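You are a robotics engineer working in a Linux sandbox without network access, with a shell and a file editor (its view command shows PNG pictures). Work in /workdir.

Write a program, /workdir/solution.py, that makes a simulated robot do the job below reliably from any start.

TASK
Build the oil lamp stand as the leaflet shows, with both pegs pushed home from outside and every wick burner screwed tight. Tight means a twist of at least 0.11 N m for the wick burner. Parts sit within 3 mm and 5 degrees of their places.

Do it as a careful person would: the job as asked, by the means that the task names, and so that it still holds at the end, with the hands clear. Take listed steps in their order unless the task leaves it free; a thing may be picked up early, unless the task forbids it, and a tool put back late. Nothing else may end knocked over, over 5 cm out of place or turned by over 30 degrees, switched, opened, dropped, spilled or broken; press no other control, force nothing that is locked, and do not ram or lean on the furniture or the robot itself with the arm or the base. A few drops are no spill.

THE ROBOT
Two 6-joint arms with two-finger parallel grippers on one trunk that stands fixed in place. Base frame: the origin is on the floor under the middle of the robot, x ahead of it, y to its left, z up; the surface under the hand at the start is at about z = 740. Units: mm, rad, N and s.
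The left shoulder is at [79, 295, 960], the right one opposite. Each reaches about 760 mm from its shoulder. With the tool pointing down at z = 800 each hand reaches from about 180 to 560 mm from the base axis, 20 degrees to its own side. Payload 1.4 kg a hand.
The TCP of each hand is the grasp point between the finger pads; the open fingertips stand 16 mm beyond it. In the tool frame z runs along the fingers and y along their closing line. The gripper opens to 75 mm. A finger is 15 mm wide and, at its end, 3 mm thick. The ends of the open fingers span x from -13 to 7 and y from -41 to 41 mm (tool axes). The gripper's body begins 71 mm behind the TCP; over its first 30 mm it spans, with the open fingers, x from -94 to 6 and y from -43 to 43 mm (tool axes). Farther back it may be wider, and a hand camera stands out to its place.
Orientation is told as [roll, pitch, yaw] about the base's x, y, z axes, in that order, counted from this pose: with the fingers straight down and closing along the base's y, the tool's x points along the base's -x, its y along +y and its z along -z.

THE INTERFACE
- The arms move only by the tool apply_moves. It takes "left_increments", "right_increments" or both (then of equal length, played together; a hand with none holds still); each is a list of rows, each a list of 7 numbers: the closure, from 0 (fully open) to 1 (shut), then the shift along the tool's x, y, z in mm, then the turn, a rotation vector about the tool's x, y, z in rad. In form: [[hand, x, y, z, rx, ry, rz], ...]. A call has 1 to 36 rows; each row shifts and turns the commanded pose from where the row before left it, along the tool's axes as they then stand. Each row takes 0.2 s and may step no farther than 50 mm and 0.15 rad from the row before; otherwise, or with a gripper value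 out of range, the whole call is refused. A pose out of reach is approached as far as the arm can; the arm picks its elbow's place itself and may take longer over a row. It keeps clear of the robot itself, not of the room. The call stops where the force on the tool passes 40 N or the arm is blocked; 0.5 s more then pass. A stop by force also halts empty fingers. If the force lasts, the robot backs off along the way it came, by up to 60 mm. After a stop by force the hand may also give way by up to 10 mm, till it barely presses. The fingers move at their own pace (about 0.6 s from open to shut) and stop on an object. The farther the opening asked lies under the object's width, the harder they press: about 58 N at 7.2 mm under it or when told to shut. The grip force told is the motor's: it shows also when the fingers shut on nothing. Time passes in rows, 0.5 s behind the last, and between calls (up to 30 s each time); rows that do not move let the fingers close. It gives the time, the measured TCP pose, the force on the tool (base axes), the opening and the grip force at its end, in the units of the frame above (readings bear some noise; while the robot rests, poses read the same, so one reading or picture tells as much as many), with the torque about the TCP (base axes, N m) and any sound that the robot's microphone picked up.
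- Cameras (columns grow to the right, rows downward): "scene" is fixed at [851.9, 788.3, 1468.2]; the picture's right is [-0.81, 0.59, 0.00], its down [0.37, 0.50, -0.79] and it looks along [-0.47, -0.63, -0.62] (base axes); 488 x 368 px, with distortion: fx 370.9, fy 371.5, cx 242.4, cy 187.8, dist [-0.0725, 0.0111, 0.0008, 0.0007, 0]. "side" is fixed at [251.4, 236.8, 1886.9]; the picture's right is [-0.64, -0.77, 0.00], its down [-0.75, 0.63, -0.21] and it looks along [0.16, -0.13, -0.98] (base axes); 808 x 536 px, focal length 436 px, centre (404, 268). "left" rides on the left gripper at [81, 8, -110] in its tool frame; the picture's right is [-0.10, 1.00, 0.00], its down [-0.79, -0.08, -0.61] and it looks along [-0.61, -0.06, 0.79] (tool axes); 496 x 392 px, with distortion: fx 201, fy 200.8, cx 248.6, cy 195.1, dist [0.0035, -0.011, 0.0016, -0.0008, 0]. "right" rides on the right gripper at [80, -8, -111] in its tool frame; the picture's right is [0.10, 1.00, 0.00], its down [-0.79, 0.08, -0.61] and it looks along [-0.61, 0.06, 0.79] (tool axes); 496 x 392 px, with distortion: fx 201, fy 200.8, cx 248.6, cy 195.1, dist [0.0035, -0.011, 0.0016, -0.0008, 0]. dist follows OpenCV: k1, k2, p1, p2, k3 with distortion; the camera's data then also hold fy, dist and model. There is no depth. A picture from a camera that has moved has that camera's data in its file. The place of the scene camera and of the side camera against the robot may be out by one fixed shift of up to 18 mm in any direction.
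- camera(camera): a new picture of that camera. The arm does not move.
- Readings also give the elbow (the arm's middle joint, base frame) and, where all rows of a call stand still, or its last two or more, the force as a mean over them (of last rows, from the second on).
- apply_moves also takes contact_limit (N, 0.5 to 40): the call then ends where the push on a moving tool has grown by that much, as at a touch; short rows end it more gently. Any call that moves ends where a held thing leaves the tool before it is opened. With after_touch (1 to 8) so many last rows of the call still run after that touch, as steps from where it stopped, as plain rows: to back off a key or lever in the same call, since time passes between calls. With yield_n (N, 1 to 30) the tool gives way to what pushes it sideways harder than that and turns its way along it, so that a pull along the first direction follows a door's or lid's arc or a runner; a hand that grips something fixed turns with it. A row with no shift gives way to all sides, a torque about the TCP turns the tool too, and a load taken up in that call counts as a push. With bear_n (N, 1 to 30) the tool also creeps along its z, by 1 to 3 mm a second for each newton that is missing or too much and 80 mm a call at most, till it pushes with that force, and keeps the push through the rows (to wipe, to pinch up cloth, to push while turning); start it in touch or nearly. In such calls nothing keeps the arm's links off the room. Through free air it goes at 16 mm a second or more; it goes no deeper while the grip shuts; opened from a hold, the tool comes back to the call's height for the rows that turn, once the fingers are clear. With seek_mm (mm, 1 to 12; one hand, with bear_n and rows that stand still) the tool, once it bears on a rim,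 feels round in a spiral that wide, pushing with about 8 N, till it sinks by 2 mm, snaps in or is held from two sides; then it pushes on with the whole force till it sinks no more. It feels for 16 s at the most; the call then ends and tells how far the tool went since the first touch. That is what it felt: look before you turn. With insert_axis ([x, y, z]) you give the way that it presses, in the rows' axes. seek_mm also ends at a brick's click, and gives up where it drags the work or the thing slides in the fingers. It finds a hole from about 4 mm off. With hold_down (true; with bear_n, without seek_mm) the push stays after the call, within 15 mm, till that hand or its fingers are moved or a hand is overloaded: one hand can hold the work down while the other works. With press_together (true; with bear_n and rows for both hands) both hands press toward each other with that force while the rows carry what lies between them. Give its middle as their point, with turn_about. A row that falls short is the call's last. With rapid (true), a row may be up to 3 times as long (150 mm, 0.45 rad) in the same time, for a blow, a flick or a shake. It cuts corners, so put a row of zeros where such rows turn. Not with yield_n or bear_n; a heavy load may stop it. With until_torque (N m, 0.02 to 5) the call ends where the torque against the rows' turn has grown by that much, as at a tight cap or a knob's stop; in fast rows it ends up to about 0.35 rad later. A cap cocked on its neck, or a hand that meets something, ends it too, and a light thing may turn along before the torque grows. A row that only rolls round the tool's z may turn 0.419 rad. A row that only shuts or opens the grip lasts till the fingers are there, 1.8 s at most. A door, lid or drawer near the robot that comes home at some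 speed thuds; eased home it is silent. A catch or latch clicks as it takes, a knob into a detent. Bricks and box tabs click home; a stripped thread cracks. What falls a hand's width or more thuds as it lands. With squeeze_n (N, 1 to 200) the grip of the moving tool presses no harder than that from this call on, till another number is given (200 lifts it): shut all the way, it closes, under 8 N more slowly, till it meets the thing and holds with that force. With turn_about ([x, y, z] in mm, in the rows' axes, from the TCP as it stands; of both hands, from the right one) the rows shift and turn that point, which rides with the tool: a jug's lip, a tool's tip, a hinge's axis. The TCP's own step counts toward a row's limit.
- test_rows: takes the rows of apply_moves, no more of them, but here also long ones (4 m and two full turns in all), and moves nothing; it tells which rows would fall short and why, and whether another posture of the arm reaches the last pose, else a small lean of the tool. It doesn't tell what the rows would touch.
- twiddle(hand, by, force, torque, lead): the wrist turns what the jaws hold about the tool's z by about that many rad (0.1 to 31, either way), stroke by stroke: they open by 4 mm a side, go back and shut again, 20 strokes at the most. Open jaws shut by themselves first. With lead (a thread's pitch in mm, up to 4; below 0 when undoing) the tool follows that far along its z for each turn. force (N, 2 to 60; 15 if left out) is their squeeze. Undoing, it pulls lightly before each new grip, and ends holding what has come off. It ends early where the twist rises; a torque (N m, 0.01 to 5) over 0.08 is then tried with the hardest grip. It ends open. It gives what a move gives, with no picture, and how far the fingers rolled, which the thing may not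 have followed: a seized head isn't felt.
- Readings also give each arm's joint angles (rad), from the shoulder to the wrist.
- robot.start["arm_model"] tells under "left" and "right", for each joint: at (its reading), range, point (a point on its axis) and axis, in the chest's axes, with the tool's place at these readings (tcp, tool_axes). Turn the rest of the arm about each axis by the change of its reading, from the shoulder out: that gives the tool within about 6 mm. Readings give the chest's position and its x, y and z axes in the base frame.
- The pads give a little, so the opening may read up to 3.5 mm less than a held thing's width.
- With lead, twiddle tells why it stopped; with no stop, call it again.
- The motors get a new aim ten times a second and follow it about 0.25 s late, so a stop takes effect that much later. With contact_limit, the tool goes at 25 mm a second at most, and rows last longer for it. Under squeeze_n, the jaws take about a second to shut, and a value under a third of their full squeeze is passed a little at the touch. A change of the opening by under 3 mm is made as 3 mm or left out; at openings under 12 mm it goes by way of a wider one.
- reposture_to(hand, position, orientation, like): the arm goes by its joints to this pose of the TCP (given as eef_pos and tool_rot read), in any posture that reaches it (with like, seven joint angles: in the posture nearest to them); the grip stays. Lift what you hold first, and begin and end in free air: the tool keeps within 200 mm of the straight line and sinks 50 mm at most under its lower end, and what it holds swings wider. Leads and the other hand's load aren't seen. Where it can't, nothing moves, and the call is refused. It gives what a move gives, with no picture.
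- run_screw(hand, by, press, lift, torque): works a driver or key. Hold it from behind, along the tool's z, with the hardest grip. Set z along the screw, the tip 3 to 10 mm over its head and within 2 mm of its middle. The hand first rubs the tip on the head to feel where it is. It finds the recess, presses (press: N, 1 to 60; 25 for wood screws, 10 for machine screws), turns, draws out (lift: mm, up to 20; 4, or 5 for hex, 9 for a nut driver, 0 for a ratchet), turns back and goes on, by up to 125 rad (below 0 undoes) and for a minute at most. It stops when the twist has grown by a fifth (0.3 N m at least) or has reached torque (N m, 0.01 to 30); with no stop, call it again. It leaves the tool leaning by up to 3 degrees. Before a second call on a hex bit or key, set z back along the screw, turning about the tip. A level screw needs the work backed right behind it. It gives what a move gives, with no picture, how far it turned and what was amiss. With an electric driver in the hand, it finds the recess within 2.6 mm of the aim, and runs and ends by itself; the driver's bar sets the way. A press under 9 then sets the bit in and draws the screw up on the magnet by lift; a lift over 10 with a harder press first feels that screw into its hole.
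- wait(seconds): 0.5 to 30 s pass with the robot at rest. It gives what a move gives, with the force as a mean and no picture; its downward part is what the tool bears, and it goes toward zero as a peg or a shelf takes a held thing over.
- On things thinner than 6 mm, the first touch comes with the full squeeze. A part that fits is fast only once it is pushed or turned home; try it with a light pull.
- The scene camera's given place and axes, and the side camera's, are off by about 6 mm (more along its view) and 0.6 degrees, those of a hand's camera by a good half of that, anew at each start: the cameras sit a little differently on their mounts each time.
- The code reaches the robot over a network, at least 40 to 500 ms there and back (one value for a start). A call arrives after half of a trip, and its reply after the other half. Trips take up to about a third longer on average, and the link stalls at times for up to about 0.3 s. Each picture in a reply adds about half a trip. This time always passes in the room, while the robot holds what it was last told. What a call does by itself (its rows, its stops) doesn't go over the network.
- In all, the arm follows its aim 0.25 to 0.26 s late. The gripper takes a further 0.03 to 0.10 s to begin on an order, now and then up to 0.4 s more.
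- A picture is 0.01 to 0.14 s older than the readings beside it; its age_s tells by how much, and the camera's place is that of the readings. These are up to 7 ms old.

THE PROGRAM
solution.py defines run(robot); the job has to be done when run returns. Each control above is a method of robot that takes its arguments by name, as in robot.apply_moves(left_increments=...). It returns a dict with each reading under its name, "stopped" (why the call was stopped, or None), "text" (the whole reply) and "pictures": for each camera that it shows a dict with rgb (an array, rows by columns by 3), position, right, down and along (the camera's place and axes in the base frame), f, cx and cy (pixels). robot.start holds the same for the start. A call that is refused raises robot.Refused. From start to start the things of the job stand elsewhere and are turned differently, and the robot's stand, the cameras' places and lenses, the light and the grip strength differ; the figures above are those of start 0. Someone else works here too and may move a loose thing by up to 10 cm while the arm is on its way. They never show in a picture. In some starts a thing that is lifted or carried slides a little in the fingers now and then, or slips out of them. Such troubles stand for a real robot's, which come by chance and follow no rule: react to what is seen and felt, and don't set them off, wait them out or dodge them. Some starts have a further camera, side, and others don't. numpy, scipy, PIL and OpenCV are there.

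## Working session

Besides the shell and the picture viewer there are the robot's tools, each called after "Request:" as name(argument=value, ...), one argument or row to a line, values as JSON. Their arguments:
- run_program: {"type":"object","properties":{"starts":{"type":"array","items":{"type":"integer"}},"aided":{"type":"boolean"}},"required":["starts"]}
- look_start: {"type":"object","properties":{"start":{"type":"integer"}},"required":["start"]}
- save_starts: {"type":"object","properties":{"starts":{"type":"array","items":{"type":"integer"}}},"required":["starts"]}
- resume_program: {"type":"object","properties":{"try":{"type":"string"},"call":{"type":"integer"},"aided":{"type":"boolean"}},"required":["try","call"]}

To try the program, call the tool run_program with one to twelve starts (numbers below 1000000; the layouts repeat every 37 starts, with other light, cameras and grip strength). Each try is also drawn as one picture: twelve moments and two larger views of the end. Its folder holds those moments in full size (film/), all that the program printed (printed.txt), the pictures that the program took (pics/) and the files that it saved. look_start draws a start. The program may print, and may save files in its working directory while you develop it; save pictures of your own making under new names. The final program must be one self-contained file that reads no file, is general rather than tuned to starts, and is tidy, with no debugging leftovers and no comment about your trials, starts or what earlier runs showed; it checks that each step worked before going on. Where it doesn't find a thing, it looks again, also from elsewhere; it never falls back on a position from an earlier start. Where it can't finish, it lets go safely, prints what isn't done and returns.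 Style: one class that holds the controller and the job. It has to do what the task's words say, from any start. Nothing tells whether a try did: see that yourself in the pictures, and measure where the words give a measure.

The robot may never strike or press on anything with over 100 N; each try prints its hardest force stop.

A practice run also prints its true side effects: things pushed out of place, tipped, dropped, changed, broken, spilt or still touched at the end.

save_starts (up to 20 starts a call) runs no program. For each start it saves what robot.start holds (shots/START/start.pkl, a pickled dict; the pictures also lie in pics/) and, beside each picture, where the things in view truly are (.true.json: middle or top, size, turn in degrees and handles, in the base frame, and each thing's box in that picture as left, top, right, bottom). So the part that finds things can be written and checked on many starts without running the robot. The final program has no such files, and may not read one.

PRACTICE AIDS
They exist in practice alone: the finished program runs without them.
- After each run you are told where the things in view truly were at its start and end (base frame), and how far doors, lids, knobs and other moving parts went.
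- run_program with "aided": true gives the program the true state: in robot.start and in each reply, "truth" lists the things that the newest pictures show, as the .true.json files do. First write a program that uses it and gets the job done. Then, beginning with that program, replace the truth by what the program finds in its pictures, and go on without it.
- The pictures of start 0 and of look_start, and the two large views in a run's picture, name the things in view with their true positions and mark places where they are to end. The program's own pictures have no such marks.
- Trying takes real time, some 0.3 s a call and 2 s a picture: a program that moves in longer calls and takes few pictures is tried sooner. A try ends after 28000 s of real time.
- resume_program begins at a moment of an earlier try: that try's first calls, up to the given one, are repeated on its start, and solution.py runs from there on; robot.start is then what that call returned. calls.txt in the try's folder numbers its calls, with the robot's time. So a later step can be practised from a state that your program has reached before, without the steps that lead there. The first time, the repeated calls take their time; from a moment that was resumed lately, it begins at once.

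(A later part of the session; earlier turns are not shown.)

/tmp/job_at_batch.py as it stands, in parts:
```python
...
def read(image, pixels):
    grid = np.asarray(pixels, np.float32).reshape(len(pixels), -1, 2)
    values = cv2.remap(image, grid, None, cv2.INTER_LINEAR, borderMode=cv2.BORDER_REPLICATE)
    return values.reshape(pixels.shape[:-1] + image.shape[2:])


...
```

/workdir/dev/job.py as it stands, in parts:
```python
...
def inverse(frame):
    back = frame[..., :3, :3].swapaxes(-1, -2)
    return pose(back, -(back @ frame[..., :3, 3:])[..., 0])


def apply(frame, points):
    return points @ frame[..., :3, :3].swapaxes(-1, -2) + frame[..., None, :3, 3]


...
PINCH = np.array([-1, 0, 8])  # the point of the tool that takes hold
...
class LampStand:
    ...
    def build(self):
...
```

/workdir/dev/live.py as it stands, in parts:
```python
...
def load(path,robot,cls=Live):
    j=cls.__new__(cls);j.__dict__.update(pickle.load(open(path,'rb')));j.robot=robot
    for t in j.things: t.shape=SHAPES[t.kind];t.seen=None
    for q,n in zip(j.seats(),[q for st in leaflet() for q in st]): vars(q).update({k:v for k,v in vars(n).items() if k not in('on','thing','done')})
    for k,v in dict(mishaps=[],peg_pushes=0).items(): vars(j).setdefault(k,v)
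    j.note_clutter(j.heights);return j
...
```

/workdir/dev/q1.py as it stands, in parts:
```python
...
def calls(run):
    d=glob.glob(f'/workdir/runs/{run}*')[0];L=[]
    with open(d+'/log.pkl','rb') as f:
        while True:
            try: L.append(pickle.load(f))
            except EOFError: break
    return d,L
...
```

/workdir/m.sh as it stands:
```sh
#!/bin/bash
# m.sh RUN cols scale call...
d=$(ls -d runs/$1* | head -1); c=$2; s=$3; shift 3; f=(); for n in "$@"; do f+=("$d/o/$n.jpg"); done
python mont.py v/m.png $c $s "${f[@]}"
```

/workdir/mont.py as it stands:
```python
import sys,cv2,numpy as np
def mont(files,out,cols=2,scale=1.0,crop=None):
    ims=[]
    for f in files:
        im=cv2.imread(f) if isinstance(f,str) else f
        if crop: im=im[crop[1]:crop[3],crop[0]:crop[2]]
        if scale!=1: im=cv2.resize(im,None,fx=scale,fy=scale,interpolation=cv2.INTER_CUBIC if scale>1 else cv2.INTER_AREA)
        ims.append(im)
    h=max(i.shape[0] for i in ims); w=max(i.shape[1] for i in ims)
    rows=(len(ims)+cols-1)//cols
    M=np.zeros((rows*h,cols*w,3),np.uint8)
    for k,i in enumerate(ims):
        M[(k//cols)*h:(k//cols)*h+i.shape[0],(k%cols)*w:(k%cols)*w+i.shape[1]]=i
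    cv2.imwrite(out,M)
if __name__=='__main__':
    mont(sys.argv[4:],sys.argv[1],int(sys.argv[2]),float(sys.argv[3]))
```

```bash
cd /workdir && grep "  look" runs/030_start27/ev.txt | awk '$1>270 && $1<335' | cut -c1-200; cat dev/dbg.py
```

```text
 271  520.2   look l release>sight 6/0  
 273  523.8   look l confirm>peek 7/0  
 275  528.6   look l advance>push_pegs 6/0  
 277  530.9   look l advance>push_pegs 6/0  
 280  538.8   look r advance>push_pegs 6/3 ['burner:0.43/0.79/0.48/b0.0', 'chimney:0.46/1.00/0.45/b0.0'] 
 282  541.4   look r advance>push_pegs 6/2  
 298  575.4   look l push_pegs>peek 9/0  
 301  587.2   look r push_pegs>peek 7/0  
 307  601.5   look l advance>push_pegs 7/0  
 309  604.4   look l advance>push_pegs 7/0  
 312  612.0   look r advance>push_pegs 8/0  
 314  614.7   look r advance>push_pegs 7/0  
 330  648.9   look l push_pegs>peek 7/0  
 333  659.3   look r push_pegs>peek 7/0  
import sys,pickle,time;sys.path[:0]=['/workdir/dev','/workdir']
from job import *
import job
from mont import mont
np.set_printoptions(precision=2,suppress=True,linewidth=200)
def kind_of(n):
    for k in('base','rail','post','peg','chimney','finial','burner','green','yellow'):
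        if k in n: return k
def true_frame(t):
    k=kind_of(t['name']);R=spin(np.radians(t['yaw'])*Z);c=np.array(t['centre'],float)
    if t['tilt']>45: R=R@spin(Y*np.pi/2*(-1 if k=='peg' else 1));return shift(c-R[:3,2]*t['size'][2]/2)@R
    return shift([c[0],c[1],t['foot_top_z'][0]])@R
def overlay(j,view,scale=2,flip=True,label=''):
    im=cv2.resize(view.image[:,:,::-1].clip(0,255).astype(np.uint8),None,fx=scale,fy=scale,interpolation=cv2.INTER_CUBIC)
    for t in j.things:
        s=edge_samples(view,t.shape,j.where(t),j.blockers(t));col=(0,255,0) if t.seen and t.seen.good else (0,0,255)
        for u in s.pixels: cv2.circle(im,tuple(((u+.5)*scale-.5).round().astype(int)),1 if scale>2 else 0,col,-1)
    c,_=cv2.findContours(cv2.resize(view.covered,None,fx=scale,fy=scale,interpolation=cv2.INTER_NEAREST),cv2.RETR_LIST,cv2.CHAIN_APPROX_NONE);cv2.drawContours(im,c,-1,(255,128,0),1)
    if flip: im=im[::-1,::-1].copy()
    cv2.putText(im,label,(4,16),0,.55,(0,255,255),1);return im

def truth_of(s):
    import json
    T=json.load(open(f'/workdir/shots/{s%37}/pics/000_scene.true.json'))['things'];out=[];n=0
    for t in T:
        F=true_frame(t);k=kind_of(t['name'])
        if k=='peg':
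            n+=1
            if n==2: F=F@shift(52*Z)@spin(np.pi*X)
        out.append((k,F))
    return out
class Tap:
    """logs all calls"""
    def __init__(s,r): s.r=r;s.start=r.start;s.Refused=r.Refused;s.log=[];s.n=0
    def __getattr__(s,name):
        def f(**k):
            o=getattr(s.r,name)(**k);s.n+=1
            c={q:v for q,v in o.items() if q!='pictures'};c['pictures']={n:{q:v for q,v in p.items() if q!='rgb'} for n,p in o.get('pictures',{}).items()}
            s.log=s.log[-20:]+[(name,k,c)]
            with open('log.pkl','ab') as f: pickle.dump((name,k,c),f)
            return o
        return f
def seed_truth(j,s):
    for k,T in truth_of(s): j.new_thing(k,T,spread([1,1,.1],[.001,.001,.012])).trusted=True
def startno():
    import os;return int(os.getcwd().split('start')[-1].split('_')[0])
def F(x,n=1): return np.round(np.array(x,float),n).tolist()
def shot(j,v,name,scale=2): cv2.imwrite(name+'.png',overlay(j,v,scale,label=name))
def warmup(j):
    for a in j.arms:
        v=j.snap(a,j.robot.start['pictures'][a.name]);j.calibrate_camera(v);j.track(v)
    for a in j.arms:
        for p,h,t in(((300,380,980),10,15),((330,200,960),-25,20),((400,330,960),-50,10),((300,400,1000),10,15)):
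            j.travel(a,aimed(np.array(p)*[1,a.side,1],np.radians(h)*a.side,np.radians(t)));j.look(a)
def save(j,name):
    r=j.robot;pickle.dump(({k:v for k,v in vars(j).items() if k!='robot'}),open(f'ck_{name}.pkl','wb'));print('CK',name,'call',r.n+getattr(j,'n0',0),'t',j.reading['clock'])
def restore(robot,path,cls=None):
    j=(cls or LampStand).__new__((cls or LampStand));j.__dict__.update(pickle.load(open(path,'rb')));j.robot=Tap(robot)
    for a in j.arms:
        if not hasattr(a,'image'): a.image=j.new_node(spread(0,0),parent=None,frame=np.eye(4))
    for t in j.things: t.shape=SHAPES[t.kind]
    return j
def sd(j,a,b): 
    _,J=j.relative(a,b);return F(np.sqrt(np.diag(J@j.covariance@J.T))*[1,1,1,1e3,1e3,1e3],2)
def D(a,b): return F(difference(a,b)*[1,1,1,57.3,57.3,57.3])
def txt(o): return ' | '.join(l for l in o['text'].split('\n') if not l.startswith(('left_','right_','chest','clock')))[:300]

def kinds(j,k): return [t for t in j.things if t.kind==k]
def park(j,a): j.travel(a,aimed([280,420*a.side,1000],.2*a.side,.25))
def tap_insert(j,a,seat,depth,name,tries=4,seek=True):
    th=a.load;at=lambda h:seat()@shift(h*Z);rel=lambda:F((inverse(seat())@j.where(th))[:3,3])+D(j.where(th),seat())[3:]
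    j.travel(a,j.carrying(a,at(depth+20)));j.check_load(a)
    for k in range(tries):
        j.align(a,lambda:at(depth+2.5),.5);r0=rel()
        if k==0: shot(j,j.look(a),name+'_h')
        j.glide(a,j.carrying(a,at(depth-4)),5,learn=False);print(name,'tap',r0,rel())
        if rel()[2]<depth-2.2: return rel
        if k<tries-1: j.glide(a,j.carrying(a,at(depth+2.5)))
    if seek:
        o=j.take(j.robot.apply_moves(**{a.name+'_increments':[[1,0,0,0,0,0,0]]*3},bear_n=10,seek_mm=3,insert_axis=(-seat()[:3,2]@j.where(a.tool)[:3,:3]).tolist()));print(txt(o)[50:],rel());j.relax(a)
    return rel

def feel(j,a,seat,rim,name):
    th=a.load;at=lambda h:seat()@shift(h*Z);rel=lambda:F((inverse(seat())@j.where(th))[:3,3])+D(j.where(th),seat())[3:]
    j.travel(a,j.carrying(a,at(rim+20)));j.check_load(a);j.align(a,lambda:at(rim+4),.9,2);r0=rel();shot(j,j.look(a),name+'_h')
    j.glide(a,j.carrying(a,at(rim-6)),5,learn=False);print(name,'tap',r0,rel());touch=rel()[2]
    if touch<rim-3: return rel
    for r0,r1 in((1,2.5),(2.5,4),(4,5.5),(5.5,7)):
        ang=np.linspace(0,6*np.pi,33);r=np.linspace(r0,r1,33);pts=np.c_[r*np.cos(ang),r*np.sin(ang),np.full(33,touch-3.5)]
        j.send([(a,j.with_lead(a,j.through(a,j.carrying(a,seat()@shift(pts)))[1:]))]);print(' spiral',r1,rel())
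        if rel()[2]<touch-2: break
    return rel
def sink(j,a,seat,h,pace=6):
    j.glide(a,shift(seat()[:3,2]*(h-(inverse(seat())@j.where(a.load))[2,3]))@j.where(a.tool),pace,learn=False)

def load_log(run):
    import glob,os
    d=glob.glob(f'/workdir/runs/{run}*')[0];L=[]
    with open(d+'/log.pkl','rb') as f:
        while True:
            try: L.append(pickle.load(f))
            except EOFError: break
    P=sorted(glob.glob(d+'/pics/*.png'),key=lambda p:int(os.path.basename(p).split('_')[0]))
    return d,L,P
def rgb(p): return cv2.imread(p)[:,:,::-1].copy()
```

```bash
cd /workdir && grep "  look" runs/030_start15/ev.txt | awk '$1>73 && $1<132' | cut -c1-200; ./m.sh 030_start15 2 0.9 100 102 123 143
```

```text
  77  164.4   look l check>sight 5/0  
  79  167.2   look l check>sight 5/0  
  82  171.1   look l carry_out>pick 5/0   load post sup0.98 n69 col0.82 w0.98 step[-0.3, 0.2, 0.6, 0.3, 0.3, -0.1]
  84  173.2   look l check_load>sight 5/0   load post sup0.88 n75 col0.91 w0.69 step[0.6, 0.3, -0.0, 0.1, -0.1, 0.0]
  86  180.6   look l check_load>sight 6/0   load post sup0.79 n74 col0.96 w0.78 step[-0.0, -0.1, -0.1, -0.1, 0.1, 0.0]
  91  186.6   look l check_load>sight 3/1   load post sup0.58 n73 col0.97 w0.34 step[0.2, -0.1, -0.1, -0.1, -0.0, 0.0]
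  96  194.6   look l check_load>sight 6/0   load post sup0.79 n72 col0.95 w0.71 step[0.7, -0.1, -0.1, -0.0, 0.1, 0.1]
 102  202.2   look l check_load>sight 5/0   load post sup0.89 n71 col0.94 w0.80 step[0.4, 0.0, 0.1, 0.0, -0.2, 0.0]
 104  204.1   look l check_load>sight 6/0   load post sup0.81 n73 col0.92 w0.76 step[0.2, -0.0, 0.1, -0.0, -0.0, 0.0]
 108  208.4   look l check_load>sight 6/1 ['burner:0.57/0.57/0.41/b0.0']  load post sup0.76 n72 col0.90 w0.75 step[0.1, -0.0, 0.0, 0.0, 0.0, -0.0]
 113  233.0   look l check_load>sight 6/0   load post sup0.87 n73 col0.93 w0.75 step[-0.1, -0.1, -0.1, -0.0, 0.1, -0.0]
 115  234.7   look l check_load>sight 6/0   load post sup0.85 n70 col0.95 w0.80 step[0.1, -0.0, -0.1, -0.0, -0.0, -0.0]
 118  237.9   look l check_load>sight 1/2   load post sup0.85 n72 col0.93 w0.83 step[0.0, -0.0, -0.1, -0.0, 0.0, -0.0]
 121  241.0   look l check_load>sight 3/0   load post sup0.76 n72 col0.92 w0.76 step[0.1, -0.0, 0.0, -0.0, 0.0, 0.0]
 123  243.7   look l check_load>sight 5/0   load post sup0.88 n72 col0.94 w0.79 step[0.1, -0.0, 0.1, -0.0, -0.1, 0.0]
 125  245.7   look l check_load>sight 6/0   load post sup0.85 n72 col0.95 w0.81 step[-0.1, 0.0, 0.0, 0.0, 0.1, 0.0]
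 129  250.1   look l check_load>sight 7/0   load post sup0.80 n65 col0.96 w0.78 step[-0.0, -0.0, -0.1, 0.0, 0.0, 0.0][ WARN:0@0.007] global loadsave.cpp:275 findDecoder imread_('runs/030_start15/o/100.jpg'): can't open/read file: check file path/integrity
Traceback (most recent call last):
  File "/workdir/mont.py", line 16, in <module>
    mont(sys.argv[4:],sys.argv[1],int(sys.argv[2]),float(sys.argv[3]))
    ~~~~^^^^^^^^^^^^^^^^^^^^^^^^^^^^^^^^^^^^^^^^^^^^^^^^^^^^^^^^^^^^^^
  File "/workdir/mont.py", line 7, in mont
    if scale!=1: im=cv2.resize(im,None,fx=scale,fy=scale,interpolation=cv2.INTER_CUBIC if scale>1 else cv2.INTER_AREA)
                    ~~~~~~~~~~^^^^^^^^^^^^^^^^^^^^^^^^^^^^^^^^^^^^^^^^^^^^^^^^^^^^^^^^^^^^^^^^^^^^^^^^^^^^^^^^^^^^^^^^
cv2.error: OpenCV(4.12.0) /io/opencv/modules/imgproc/src/resize.cpp:4208: error: (-215:Assertion failed) !ssize.empty() in function 'resize'
```

View /workdir/v/m.png

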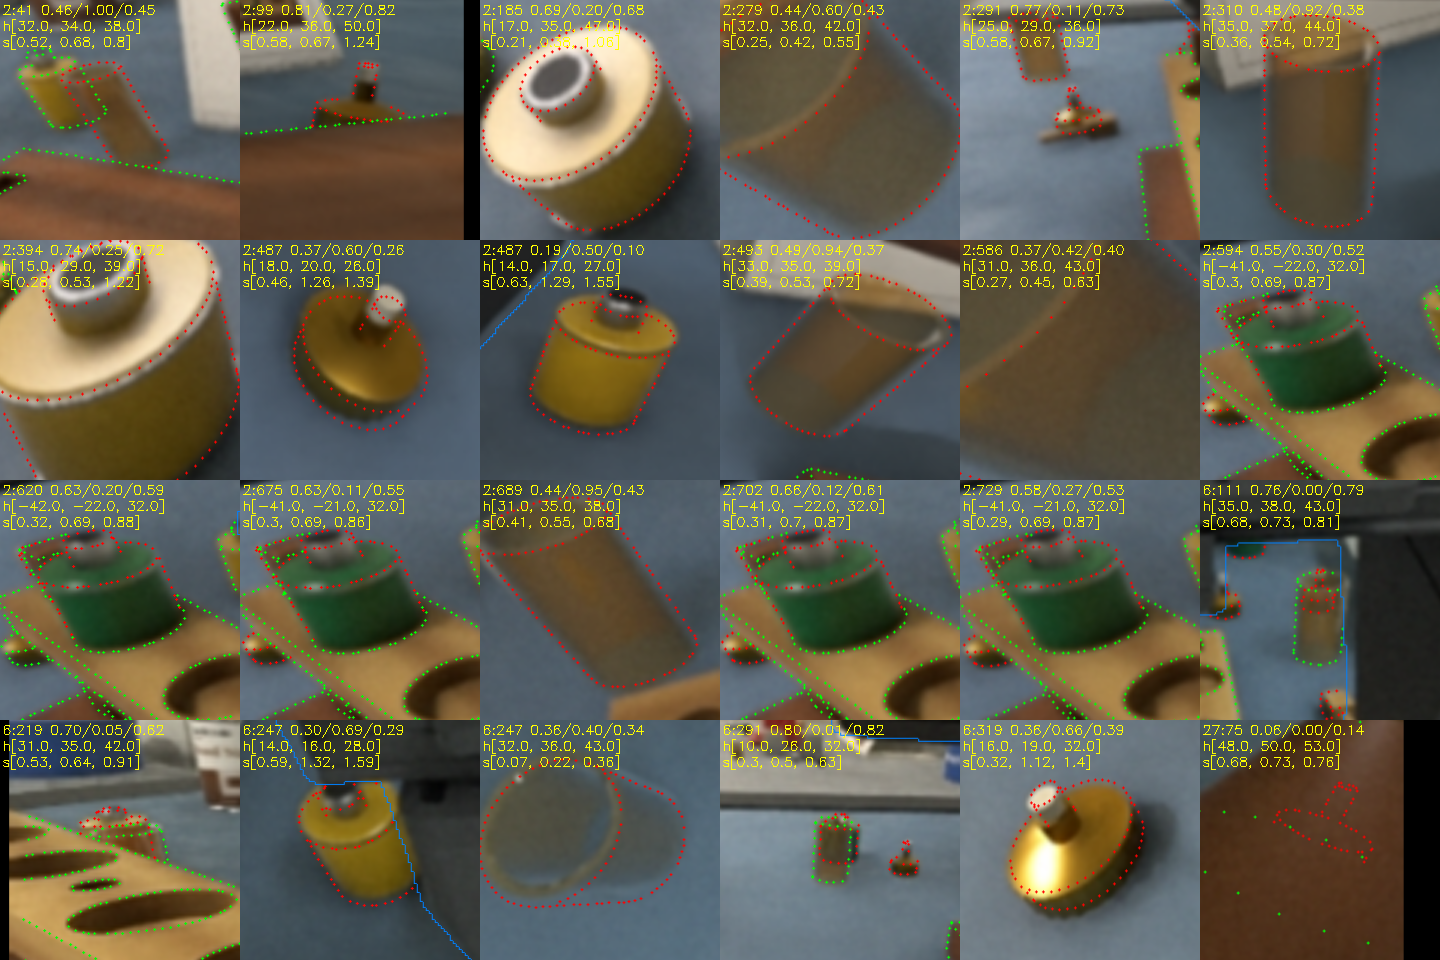

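```bash
cd /workdir && ./m.sh 030_start15 2 0.8 96 102 123 129 && ls runs/030_start15/o | sort -n | sed -n 20,60p | tr '\n' ' '
```

```text
96.jpg 102.jpg 104.jpg 108.jpg 113.jpg 115.jpg 118.jpg 121.jpg 123.jpg 125.jpg 129.jpg 134.jpg 136.jpg 141.jpg 143.jpg 145.jpg 147.jpg 152.jpg 157.jpg 165.jpg 167.jpg 170.jpg 172.jpg 174.jpg 177.jpg 182.jpg 184.jpg 188.jpg 190.jpg 192.jpg 194.jpg 199.jpg 201.jpg 205.jpg 210.jpg 216.jpg 218.jpg 222.jpg 224.jpg 229.jpg 234.jpg 
```

View /workdir/v/m.png

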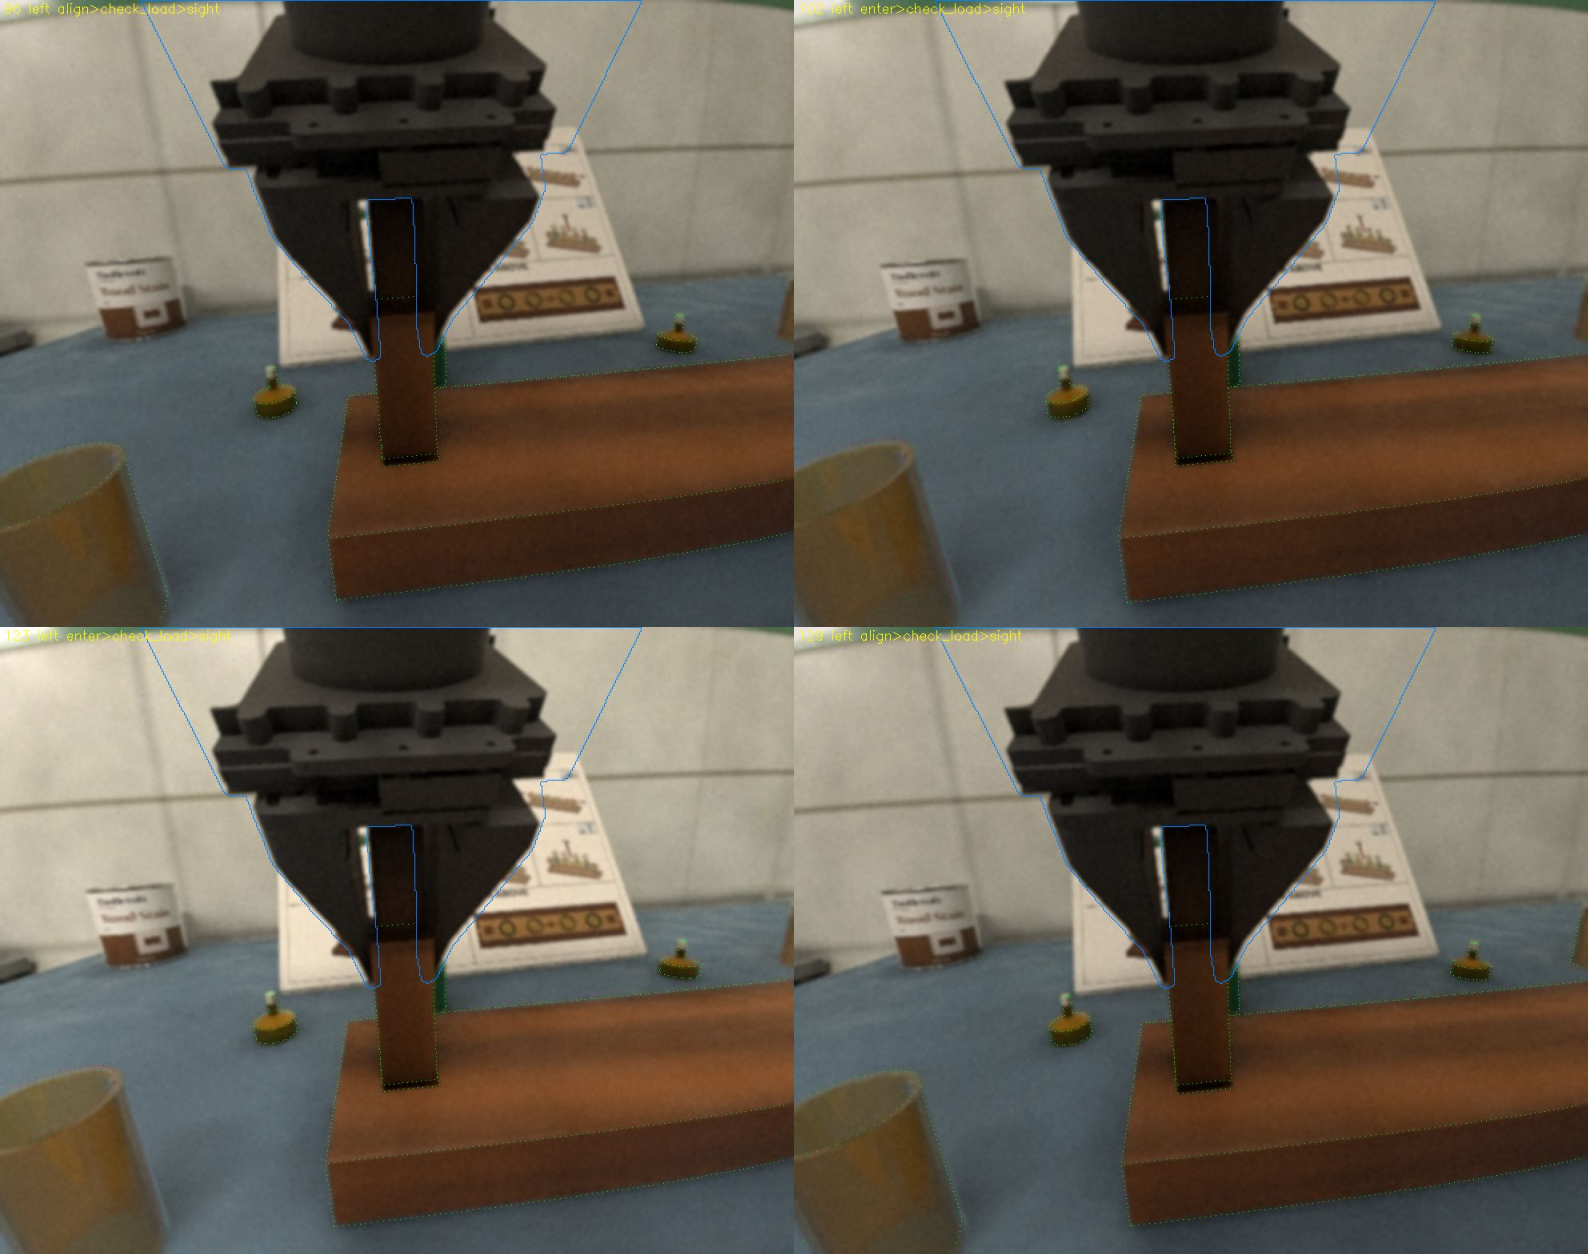

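```bash
cd /workdir && cat > crop.sh <<'EOF'
#!/bin/bash
# crop.sh RUN x0 y0 x1 y1 scale cols call...
python - "$@" <<'PY'
import sys,glob,cv2,numpy as np
r=glob.glob(f'/workdir/runs/{sys.argv[1]}*')[0];x0,y0,x1,y1=map(int,sys.argv[2:6]);s=float(sys.argv[6]);c=int(sys.argv[7]);T=[]
for n in sys.argv[8:]:
    im=cv2.resize(cv2.imread(f'{r}/o/{n}.jpg')[y0:y1,x0:x1],None,fx=s,fy=s,interpolation=cv2.INTER_CUBIC)
    im=(255*(im/255.)**.75).astype(np.uint8);cv2.putText(im,n,(4,16),0,.6,(0,255,255),1);T.append(im)
while len(T)%c: T.append(0*T[0])
cv2.imwrite('/workdir/v/m.png',np.vstack([np.hstack(T[i:i+c]) for i in range(0,len(T),c)]))
PY
EOF
chmod +x crop.sh; ./crop.sh 030_start15 410 230 610 630 1.5 5 79 82 84 96 102; grep "  look" runs/030_start15/ev.txt | awk '$1>73 && $1<85' | cut -c1-200
```

```text
  77  164.4   look l check>sight 5/0  
  79  167.2   look l check>sight 5/0  
  82  171.1   look l carry_out>pick 5/0   load post sup0.98 n69 col0.82 w0.98 step[-0.3, 0.2, 0.6, 0.3, 0.3, -0.1]
  84  173.2   look l check_load>sight 5/0   load post sup0.88 n75 col0.91 w0.69 step[0.6, 0.3, -0.0, 0.1, -0.1, 0.0]
```

View /workdir/v/m.png

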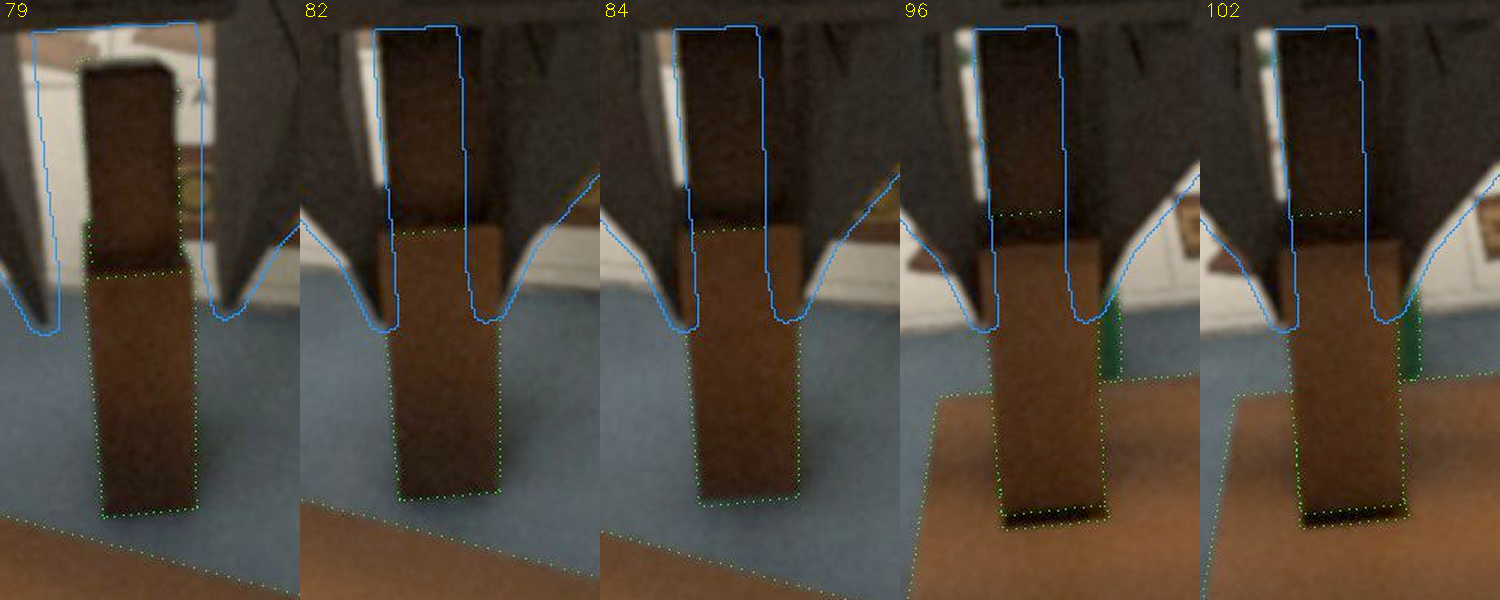

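```bash
cd /workdir && cat dev/q1.py; ls runs/030_start15/pics | head -12; ls runs/030_start15/ck* | head -4; du -sh runs; df -h /workdir | tail -1; free -m
```

```text
from live import *
def calls(run):
    d=glob.glob(f'/workdir/runs/{run}*')[0];L=[]
    with open(d+'/log.pkl','rb') as f:
        while True:
            try: L.append(pickle.load(f))
            except EOFError: break
    return d,L
def ckload(d,n): return load(glob.glob(f'{d}/ck_{n}_*')[0],None)
if __name__=='__main__':
  for run,ck,ns,side in(('026_start27',241,range(230,239),0),('026_start6',301,range(278,286),1)):
    d,L=calls(run);j=ckload(d,ck);a=j.arms[side]
    for n in ns:
        name,k,o=L[n-1]
        if name=="camera": continue
        j.take(o);C,R=j.balls(a,a.joints,j.gap(a))
        out=[]
        for nm,b in [(t.kind,[(t.shape,j.where(t))]) for t in j.things]+[('trunk',TRUNK)]:
            dd=distance(C,solids_of(b))-R
            if dd.min()<15: i=dd.argmin();out.append((nm,round(float(dd.min()),1),F(apply(inverse(j.where(a.tool)),C[i][None])[0],0),R[i]))
        print(n,name,F(j.where(a.tool)[:3,3]),o[a.name+'_force'],o[a.name+'_ft_torque'],out,txt(o)[:150] if name=='apply_moves' else '')
    print(F(j.where(a.tool)[:3,:3],2),F(j.where(a.camera)[:3,3]))
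000_left.json
000_left.png
000_right.json
000_right.png
000_scene.json
000_scene.png
000_side.json
000_side.png
004_left.json
004_left.png
006_left.json
006_left.png
runs/030_start15/ck_1129_2063.40.pkl
runs/030_start15/ck_1140_2085.40.pkl
runs/030_start15/ck_1164_2137.70.pkl
runs/030_start15/ck_1355_2487.00.pkl
1.6G	runs
/dev/vda        252G  3.2G   78G   4% /
               total        used        free      shared  buff/cache   available
Mem:            3984         370        3414          13         434        3614
Swap:              0           0           0
```

```bash
cd /workdir && cp dev/job.py dev/job030.py && cat > dev/rp.py <<'EOF'
"""replays a recorded run against the present code (as long as the calls are of the same kinds)"""
from q1 import *
import tempfile
class Done(Exception): pass
class Replay:
    class Refused(Exception): pass
    def __init__(s,run,n,stop):
        s.d,s.L=calls(run);s.base=0
        ev=open(s.d+'/ev.txt').readline()
        if 'resumed' in ev: s.base=int(ev.split()[0])
        s.i,s.stop,s.n=n,stop,0
    def reply(s,i):
        name,k,o=s.L[i-1-s.base];o=dict(o)
        if name=='camera':
            c=k['camera'];o['pictures']={c:dict(o['pictures'][c],rgb=rgb(f'{s.d}/pics/{i-s.base:03d}_{c}.png'))}
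        return name,k,o
    def __getattr__(s,name):
        if name.startswith('__'): raise AttributeError(name)
        def f(**k):
            s.i+=1;s.n+=1
            if s.i>s.stop: raise Done()
            nm,_,o=s.reply(s.i)
            if nm!=name: print('DIVERGED at',s.i,name,'was',nm);raise Done()
            return o
        return f
def replay(run,stop,cls=Live,start=None):
    d=glob.glob(f'/workdir/runs/{run}*')[0]
    n,p=max((int(p.split('ck_')[1].split('_')[0]),p) for p in glob.glob(d+'/ck_*') if int(p.split('ck_')[1].split('_')[0])<=(start or stop-1))
    os.makedirs('/tmp/rp_start'+d.split('start')[-1],exist_ok=True);os.chdir('/tmp/rp_start'+d.split('start')[-1]);os.system('rm -rf ev.txt o ck_*')
    j=load(p,Replay(run,n,stop),cls)
    try: j.build()
    except Done: pass
    return j
EOF
cat > /tmp/a.py <<'EOF'
from rp import *
class L2(Live):
    def measure(s,v,t,doubt=0):
        r=super().measure(v,t,doubt)
        if t is v.arm.load and t.seen: print(s.robot.i,'doubt' if np.any(doubt) else '',r,f'{t.seen.support:.2f} w{t.seen.weakest:.2f}',F(t.seen.step*[1,1,1,57,57,57]),'pinch in part',F(apply(inverse(t.frame),PINCH[None])[0]),'axis',F(np.degrees(np.arctan2(t.frame[0,2],-t.frame[2,2]))),'img',D(v.arm.image.frame,np.eye(4)))
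        return r
j=replay('030_start15',125,L2)
EOF
cd dev && OMP_NUM_THREADS=1 PYTHONPATH=/workdir/dev python /tmp/a.py; cd .. ;./crop.sh 030_start15 410 230 610 630 1.5 5 84 86 91 96 102
```

```text
Traceback (most recent call last):
  File "/tmp/a.py", line 1, in <module>
    from rp import *
  File "/workdir/dev/rp.py", line 2, in <module>
    from q1 import *
  File "/workdir/dev/q1.py", line 1, in <module>
    from live import *
  File "/workdir/dev/live.py", line 1, in <module>
    from dbg import *
  File "/workdir/dev/dbg.py", line 2, in <module>
    from job import *
  File "/workdir/dev/job.py", line 11, in <module>
    import cv2
ModuleNotFoundError: No module named 'cv2'
```

```bash
cd /workdir && echo $PYTHONPATH; which python; cat > py <<'EOF'
#!/bin/bash
cd /workdir; OMP_NUM_THREADS=1 PYTHONPATH=$PYTHONPATH:/workdir/dev python "$@"
EOF
chmod +x py; ./py /tmp/a.py
```

```text
/bin/python[ WARN:0@1.481] global loadsave.cpp:275 findDecoder imread_('/workdir/runs/030_start15/pics/077_left.png'): can't open/read file: check file path/integrity
Traceback (most recent call last):
  File "/tmp/a.py", line 7, in <module>
    j=replay('030_start15',125,L2)
  File "/workdir/dev/rp.py", line 31, in replay
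    try: j.build()
         ~~~~~~~^^
  File "/workdir/dev/job.py", line 2126, in build
    self.advance(step)
    ~~~~~~~~~~~~^^^^^^
  File "/workdir/dev/live.py", line 36, in advance
    try: super().advance(step)
         ~~~~~~~~~~~~~~~^^^^^^
  File "/workdir/dev/job.py", line 2088, in advance
    self.carry_out(self.next_move(things, free))
    ~~~~~~~~~~~~~~^^^^^^^^^^^^^^^^^^^^^^^^^^^^^^
  File "/workdir/dev/live.py", line 41, in carry_out
    s.ev('MOVE',s.nm(m.thing),m.arm.name,'->','seat' if m.end.seat else 'stop',F(m.end.frame[:3,3],0),'w',m.width,'tilt',tl(g),tl(e));super().carry_out(m)
                                                                                                                                      ~~~~~~~~~~~~~~~~~^^^
  File "/workdir/dev/job.py", line 1821, in carry_out
    self.pick(move)
    ~~~~~~~~~^^^^^^
  File "/workdir/dev/job.py", line 1667, in pick
    self.approach(arm, thing, move.grip, min(move.width + 2 * SLACK, OPENING))
    ~~~~~~~~~~~~~^^^^^^^^^^^^^^^^^^^^^^^^^^^^^^^^^^^^^^^^^^^^^^^^^^^^^^^^^^^^^
  File "/workdir/dev/job.py", line 1650, in approach
    check(needed=True)
    ~~~~~^^^^^^^^^^^^^
  File "/workdir/dev/job.py", line 1637, in check
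    if not self.sight(arm, thing, self.sliding(thing, 5, 0.1)) and needed and thing in self.things:
           ~~~~~~~~~~^^^^^^^^^^^^^^^^^^^^^^^^^^^^^^^^^^^^^^^^^
  File "/workdir/dev/job.py", line 1622, in sight
    view = self.look(arm)
  File "/workdir/dev/live.py", line 8, in look
    v=super().look(a,picture)
  File "/workdir/dev/job.py", line 1142, in look
    view = self.view(arm, picture or self.picture(arm))
                                     ~~~~~~~~~~~~^^^^^
  File "/workdir/dev/job.py", line 941, in picture
    return self.robot.camera(camera=arm.name)["pictures"][arm.name]
           ~~~~~~~~~~~~~~~~~^^^^^^^^^^^^^^^^^
  File "/workdir/dev/rp.py", line 22, in f
    nm,_,o=s.reply(s.i)
           ~~~~~~~^^^^^
  File "/workdir/dev/rp.py", line 15, in reply
    c=k['camera'];o['pictures']={c:dict(o['pictures'][c],rgb=rgb(f'{s.d}/pics/{i-s.base:03d}_{c}.png'))}
                                                             ~~~^^^^^^^^^^^^^^^^^^^^^^^^^^^^^^^^^^^^^^
  File "/workdir/dev/dbg.py", line 105, in rgb
    def rgb(p): return cv2.imread(p)[:,:,::-1].copy()
                       ~~~~~~~~~~~~~^^^^^^^^^^
TypeError: 'NoneType' object is not subscriptable
```

```bash
cd /workdir && ls runs/030_start15/pics/*.png | wc -l; ls runs/030_start15/o | wc -l;  ls runs/030_start15/pics/*.png | xargs -n1 basename | sort -n | sed -n '5,45p' | tr '\n' ' '; echo; ls runs/030_start15/pics/*.png | xargs -n1 basename | sort -n | tail -3;  ls runs/030_start15/o | sort -n | head -24 | tr '\n' ' '
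```

```text
568
548
004_left.png 006_left.png 009_left.png 011_left.png 015_left.png 018_left.png 020_left.png 023_left.png 027_right.png 030_right.png 032_right.png 035_right.png 037_right.png 040_right.png 042_right.png 045_right.png 048_right.png 050_right.png 053_right.png 056_right.png 059_right.png 062_right.png 068_right.png 070_right.png 072_right.png 076_right.png 082_right.png 086_right.png 092_right.png 097_left.png 099_left.png 103_left.png 105_left.png 108_left.png 113_left.png 119_left.png 126_left.png 128_left.png 132_left.png 139_left.png 141_left.png 
2016_left.png
2019_left.png
2024_left.png
37.jpg 39.jpg 41.jpg 44.jpg 46.jpg 48.jpg 53.jpg 55.jpg 57.jpg 60.jpg 65.jpg 68.jpg 73.jpg 77.jpg 79.jpg 82.jpg 84.jpg 86.jpg 91.jpg 96.jpg 102.jpg 104.jpg 108.jpg 113.jpg 
```

```bash
cd /workdir && python - <<'EOF'
p='dev/rp.py';s=open(p).read()
s=s.replace("s.i,s.stop,s.n=n,stop,0","""s.i,s.stop,s.n=n,stop,0
        P=[p for p in sorted(glob.glob(s.d+'/pics/*.png'),key=lambda p:int(os.path.basename(p).split('_')[0]))]
        I=[i+1+s.base for i,l in enumerate(s.L) if l[0]=='camera'];s.P=dict(zip(I,P[-len(I):]))""")
s=s.replace("rgb(f'{s.d}/pics/{i-s.base:03d}_{c}.png')","rgb(s.P[i])")
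open(p,'w').write(s)
EOF
./py /tmp/a.py 2>&1 | tail -30
```

```text
82  True 0.98 w0.98 [-0.3, 0.2, 0.6, 0.3, 0.3, -0.1] pinch in part [-0.0, -2.0, 48.0] axis -30.3 img [0.0, 0.4, 0.4, 0.1, -0.1, -0.0]
84  True 0.88 w0.69 [0.6, 0.3, -0.0, 0.1, -0.1, 0.0] pinch in part [-0.0, -1.9, 47.6] axis -30.2 img [0.0, 0.1, 0.1, 0.1, -0.1, -0.0]
86  True 0.79 w0.78 [-0.0, -0.1, -0.1, -0.1, 0.1, 0.0] pinch in part [-0.0, -2.0, 47.5] axis -30.2 img [-0.0, -0.1, -0.0, 0.1, -0.1, -0.0]
91  False 0.58 w0.34 [0.2, -0.1, -0.1, -0.1, -0.0, 0.0] pinch in part [-0.1, -2.1, 47.5] axis -30.2 img [-0.0, -0.1, -0.0, 0.1, -0.1, -0.0]
91 doubt True 0.66 w0.66 [-5.8, -0.2, 0.2, -0.2, 8.0, 0.0] pinch in part [0.0, -0.5, 48.3] axis -38.9 img [-0.0, -0.1, -0.1, 0.1, -0.1, -0.0]
96  True 0.79 w0.71 [0.7, -0.1, -0.1, -0.0, 0.1, 0.1] pinch in part [0.0, 0.4, 48.5] axis -39.0 img [0.0, 0.0, 0.0, 0.1, -0.1, -0.0]
102  True 0.89 w0.80 [0.4, 0.0, 0.1, 0.0, -0.2, 0.0] pinch in part [0.0, 0.7, 48.5] axis -38.8 img [0.0, 0.1, 0.1, 0.1, -0.1, -0.0]
104  True 0.81 w0.76 [0.2, -0.0, 0.1, -0.0, -0.0, 0.0] pinch in part [0.0, 0.8, 48.4] axis -38.8 img [0.0, 0.1, 0.1, 0.1, -0.1, -0.0]
108  True 0.76 w0.75 [0.1, -0.0, 0.0, 0.0, 0.0, -0.0] pinch in part [0.1, 0.9, 48.5] axis -38.8 img [0.0, 0.1, 0.1, 0.1, -0.1, -0.0]
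113  True 0.87 w0.75 [-0.1, -0.1, -0.1, -0.0, 0.1, -0.0] pinch in part [0.1, 0.9, 48.5] axis -38.9 img [0.0, 0.1, 0.1, 0.1, -0.1, -0.0]
115  True 0.85 w0.80 [0.1, -0.0, -0.1, -0.0, -0.0, -0.0] pinch in part [0.1, 0.9, 48.6] axis -38.9 img [0.0, 0.1, 0.1, 0.1, -0.1, -0.0]
118  True 0.85 w0.83 [0.0, -0.0, -0.1, -0.0, 0.0, -0.0] pinch in part [0.1, 1.0, 48.6] axis -38.9 img [0.0, 0.1, 0.1, 0.1, -0.1, -0.0]
121  True 0.76 w0.76 [0.1, -0.0, 0.0, -0.0, 0.0, 0.0] pinch in part [0.1, 1.0, 48.6] axis -38.9 img [0.0, 0.1, 0.1, 0.1, -0.1, -0.0]
123  True 0.88 w0.79 [0.1, -0.0, 0.1, -0.0, -0.1, 0.0] pinch in part [0.1, 1.1, 48.5] axis -38.8 img [0.0, 0.1, 0.1, 0.1, -0.1, -0.0]
125  True 0.85 w0.81 [-0.1, 0.0, 0.0, 0.0, 0.1, 0.0] pinch in part [0.1, 1.1, 48.5] axis -38.9 img [0.0, 0.1, 0.1, 0.1, -0.1, -0.0]
```

View /workdir/v/m.png

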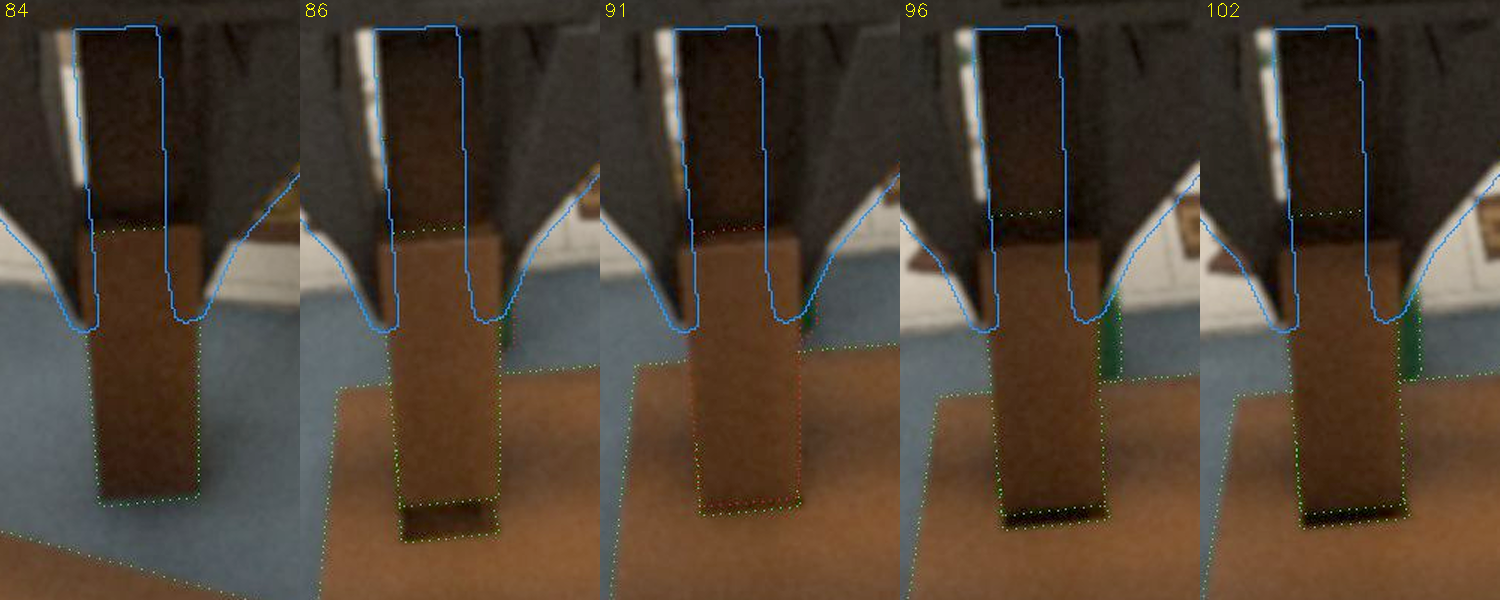

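```bash
cd /workdir && grep -v "  look\|  relax\| CK \|stroke\|sink\|feel\|rail \[" runs/030_start15/ev.txt | cut -c1-140 | awk '$1>330' | awk '/tap/{n++; t=t" "$9; next} {if(n) print "       taps",t; n=0;t=""; print}' | head -120
```

```text
       taps  [0.3, [0.8, [-0.1, [0.2, [0.1, [-2.4, [-1.0, [-1.3,
 436  818.0 SETBACK Setback the post does not find its seat advance>carry_out>insert>enter
 436  818.0 RECOVER
 452  841.0   missing []
 452  841.0 MOVE post[567.0, 48.0, 741.0] left -> seat [460.0, 197.0, 748.0] w 24 tilt 30 30
 463  860.9   shut [23.4] [24]
       taps  [-0.5, [0.2,
 493  902.6   confirm post [-0.4, -1.7, -0.1, 0.6, -0.4, -0.2] [-0.3, -0.4, 0.2, 0.3, -0.2, -0.1]
 493  902.6 RAIL
 512  938.5   shut [55.8, 55.8] [56, 56]
 550  981.4 MOVE peg[227.0, 0.0, 748.0] right -> seat [459.0, -150.0, 844.0] w 16 tilt 0 0
 560 1004.8   shut [15.0] [16]
       taps  [-0.4,
 584 1041.0   confirm peg [-0.6, 0.2, 10.5, -0.5, -0.6, 0.1] [-0.1, 0.1, 10.3, -0.6, -0.6, 0.1]
 584 1041.0 MOVE peg[262.0, -50.0, 748.0] left -> seat [460.0, 190.0, 844.0] w 16 tilt 0 0
 594 1066.0   shut [15.0] [16]
       taps  [0.4,
 616 1100.1   confirm peg [0.8, 0.3, 9.8, 0.1, -0.8, -0.0] [0.1, 0.1, 9.6, -0.1, -0.3, -0.1]
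 616 1100.1 PUSH [[0.1, 0.1, 10.0, -0.5, -0.2, 0.1], [0.1, 0.1, 9.6, -0.1, -0.3, -0.1]]
 631 1127.4   press [(4, 7.4), (4, 11.4)]
 633 1130.6   press [(4, 0.3), (4, 0.7)]
 635 1133.8   press [(7, 0.2), (7, 0.7)]
 637 1136.9   press [(10, 3.1), (10, 18.1)]
 647 1163.6   pushed [[0.0, -0.1, 0.7, -0.2, -0.1, 0.2], [-0.1, -0.1, -1.3, 0.3, -0.3, 0.2]]
 647 1163.6 MOVE yellow[328.0, -261.0, 740.0] right -> seat [459.0, -28.0, 825.0] w 44 tilt 10 10
 655 1182.5   shut [43.0] [44]
       taps  [0.4,
 678 1216.0   confirm yellow [-0.9, -0.2, -1.1, -0.1, 0.2, 0.0] [-0.6, 0.1, -0.3, -0.1, -0.1, 0.0]
 678 1216.0 MOVE green[440.0, -259.0, 740.0] right -> seat [458.0, -105.0, 824.0] w 44 tilt 10 10
 687 1235.0   shut [42.9] [44]
 691 1237.2   STOP stopped in row 10 (right hand): the held thing left the tool; the commanded pose is now the measured one right joints all
 692 1242.3 SETBACK Setback the arm met something advance>carry_out>insert>travel>follow
 692 1242.3 RECOVER
 693 1243.2   LOSE green[448.0, -237.0, 871.0] let_go
 712 1287.8   missing []
 712 1287.8 MOVE yellow[326.0, 468.0, 740.0] left -> seat [459.0, 68.0, 825.0] w 44 tilt 10 10
 721 1306.5   shut [42.9] [44]
       taps  [-0.9,
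 739 1334.2   confirm yellow [-0.7, -1.5, -1.5, 0.3, -0.6, 0.0] [-0.1, -0.4, -0.0, 0.1, -0.1, 0.0]
 739 1334.2 MOVE green[581.0, 174.0, 740.0] left -> seat [458.0, -105.0, 825.0] w 44 tilt 45 45
 746 1350.7   shut [42.9] [44]
       taps  [-0.3,
 767 1385.5   confirm green [-1.9, -0.3, 0.2, -0.3, 1.2, 0.0] [-0.5, 0.2, 0.1, -0.1, 0.1, 0.0]
 767 1385.5 MOVE green[449.0, -297.0, 762.0] right -> seat [460.0, 145.0, 824.0] w 44 tilt 10 80
 774 1408.4   shut [42.6] [44]
       taps  [0.9, [1.6, [0.1, [0.4, [1.2, [1.6, [1.4, [0.9, [1.3, [0.9, [1.3, [1.1,
 939 1711.0 SETBACK Setback the green does not find its seat advance>carry_out>insert>enter
 939 1711.0 RECOVER
 953 1735.7   missing []
 953 1735.7 MOVE green[454.0, -305.0, 763.0] right -> seat [460.0, 146.0, 824.0] w 44 tilt 24 70
 962 1753.0   shut [42.9] [44]
       taps  [-1.2, [2.7, [1.2, [0.8, [-0.2, [0.8, [0.2, [1.2, [0.8, [1.8, [0.0, [2.1,
1107 2014.5 SETBACK Setback the green does not find its seat advance>carry_out>insert>enter
1107 2014.5 RECOVER
1116 2031.0   LOSE chimney[395.0, -346.0, 740.0] weed
1129 2063.4   missing []
1129 2063.4 MOVE green[458.0, -305.0, 763.0] right -> seat [461.0, 145.0, 824.0] w 18 tilt 18 80
1136 2079.6   shut [0.0] [18]
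1136 2079.6 SETBACK Setback the fingers missed the green advance>carry_out>pick>shut_on
1136 2079.6 RECOVER
1140 2085.4   missing []
1140 2085.4 MOVE green[458.0, -305.0, 763.0] right -> stop [295.0, -191.0, 762.0] w 44 tilt 35 30
1149 2115.3   shut [42.7] [44]
1164 2137.7 MOVE green[299.0, -190.0, 763.0] right -> seat [461.0, 145.0, 824.0] w 44 tilt 34 56
1172 2157.0   shut [42.9] [44]
       taps  [0.9, [1.7, [1.0, [3.8, [2.1, [3.5, [2.0, [3.0, [2.2, [2.8, [2.3, [3.3,
1334 2456.3 SETBACK Setback the green does not find its seat advance>carry_out>insert>enter
1334 2456.3 RECOVER
1355 2487.0   missing []
1355 2487.0 MOVE green[309.0, -183.0, 756.0] left -> seat [461.0, 145.0, 825.0] w 44 tilt 51 40
1364 2517.2   shut [42.9] [44]
       taps  [-2.2, [-1.5, [-0.3, [-0.8, [-2.6, [0.6, [0.5, [-0.5, [-0.1, [0.6, [1.4, [1.1,
1540 2834.8 SETBACK Setback the green does not find its seat advance>carry_out>insert>enter
1540 2834.8 RECOVER
1556 2865.8   missing []
1556 2865.8 MOVE green[308.0, -183.0, 763.0] left -> seat [460.0, 146.0, 824.0] w 44 tilt 51 40
1564 2880.3   shut [42.9] [44]
       taps  [-0.9, [-0.7, [0.4, [-0.6, [0.2, [-0.1, [-0.1, [0.1, [0.7, [-0.9,
1726 3165.8 SETBACK Setback the green is not seen in the hand advance>carry_out>insert>enter>align>check_load
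1726 3165.8 RECOVER
1744 3198.3   missing []
1744 3198.3 MOVE green[309.0, -185.0, 762.0] right -> seat [462.0, 145.0, 824.0] w 44 tilt 40 50
1753 3224.9   shut [42.9] [44]
1760 3235.5 SETBACK Setback the green is not seen in the hand advance>carry_out>insert>enter>align>check_load
1760 3235.5 RECOVER
1773 3257.5   missing []
1773 3257.5 MOVE green[310.0, -185.0, 759.0] right -> seat [461.0, 145.0, 824.0] w 44 tilt 32 56
1779 3267.4   shut [42.9] [44]
       taps  [2.3, [2.4, [3.0, [2.1, [2.3, [2.9,
1879 3440.7 SETBACK Setback the green is not seen in the hand advance>carry_out>insert>enter>align>check_load
1879 3440.7 RECOVER
1901 3474.3   missing []
1901 3474.3 MOVE green[324.0, -184.0, 761.0] left -> seat [459.0, 144.0, 825.0] w 44 tilt 49 40
1913 3505.3   shut [43.0] [44]
       taps  [-0.5,
1935 3538.0 SETBACK Setback the green is not seen in the hand advance>carry_out>insert>enter>check_load
1951 3576.9 END ['green', 'burner', 'burner', 'burner', 'burner', 'chimney', 'chimney', 'chimney', 'chimney', 'finial']
```

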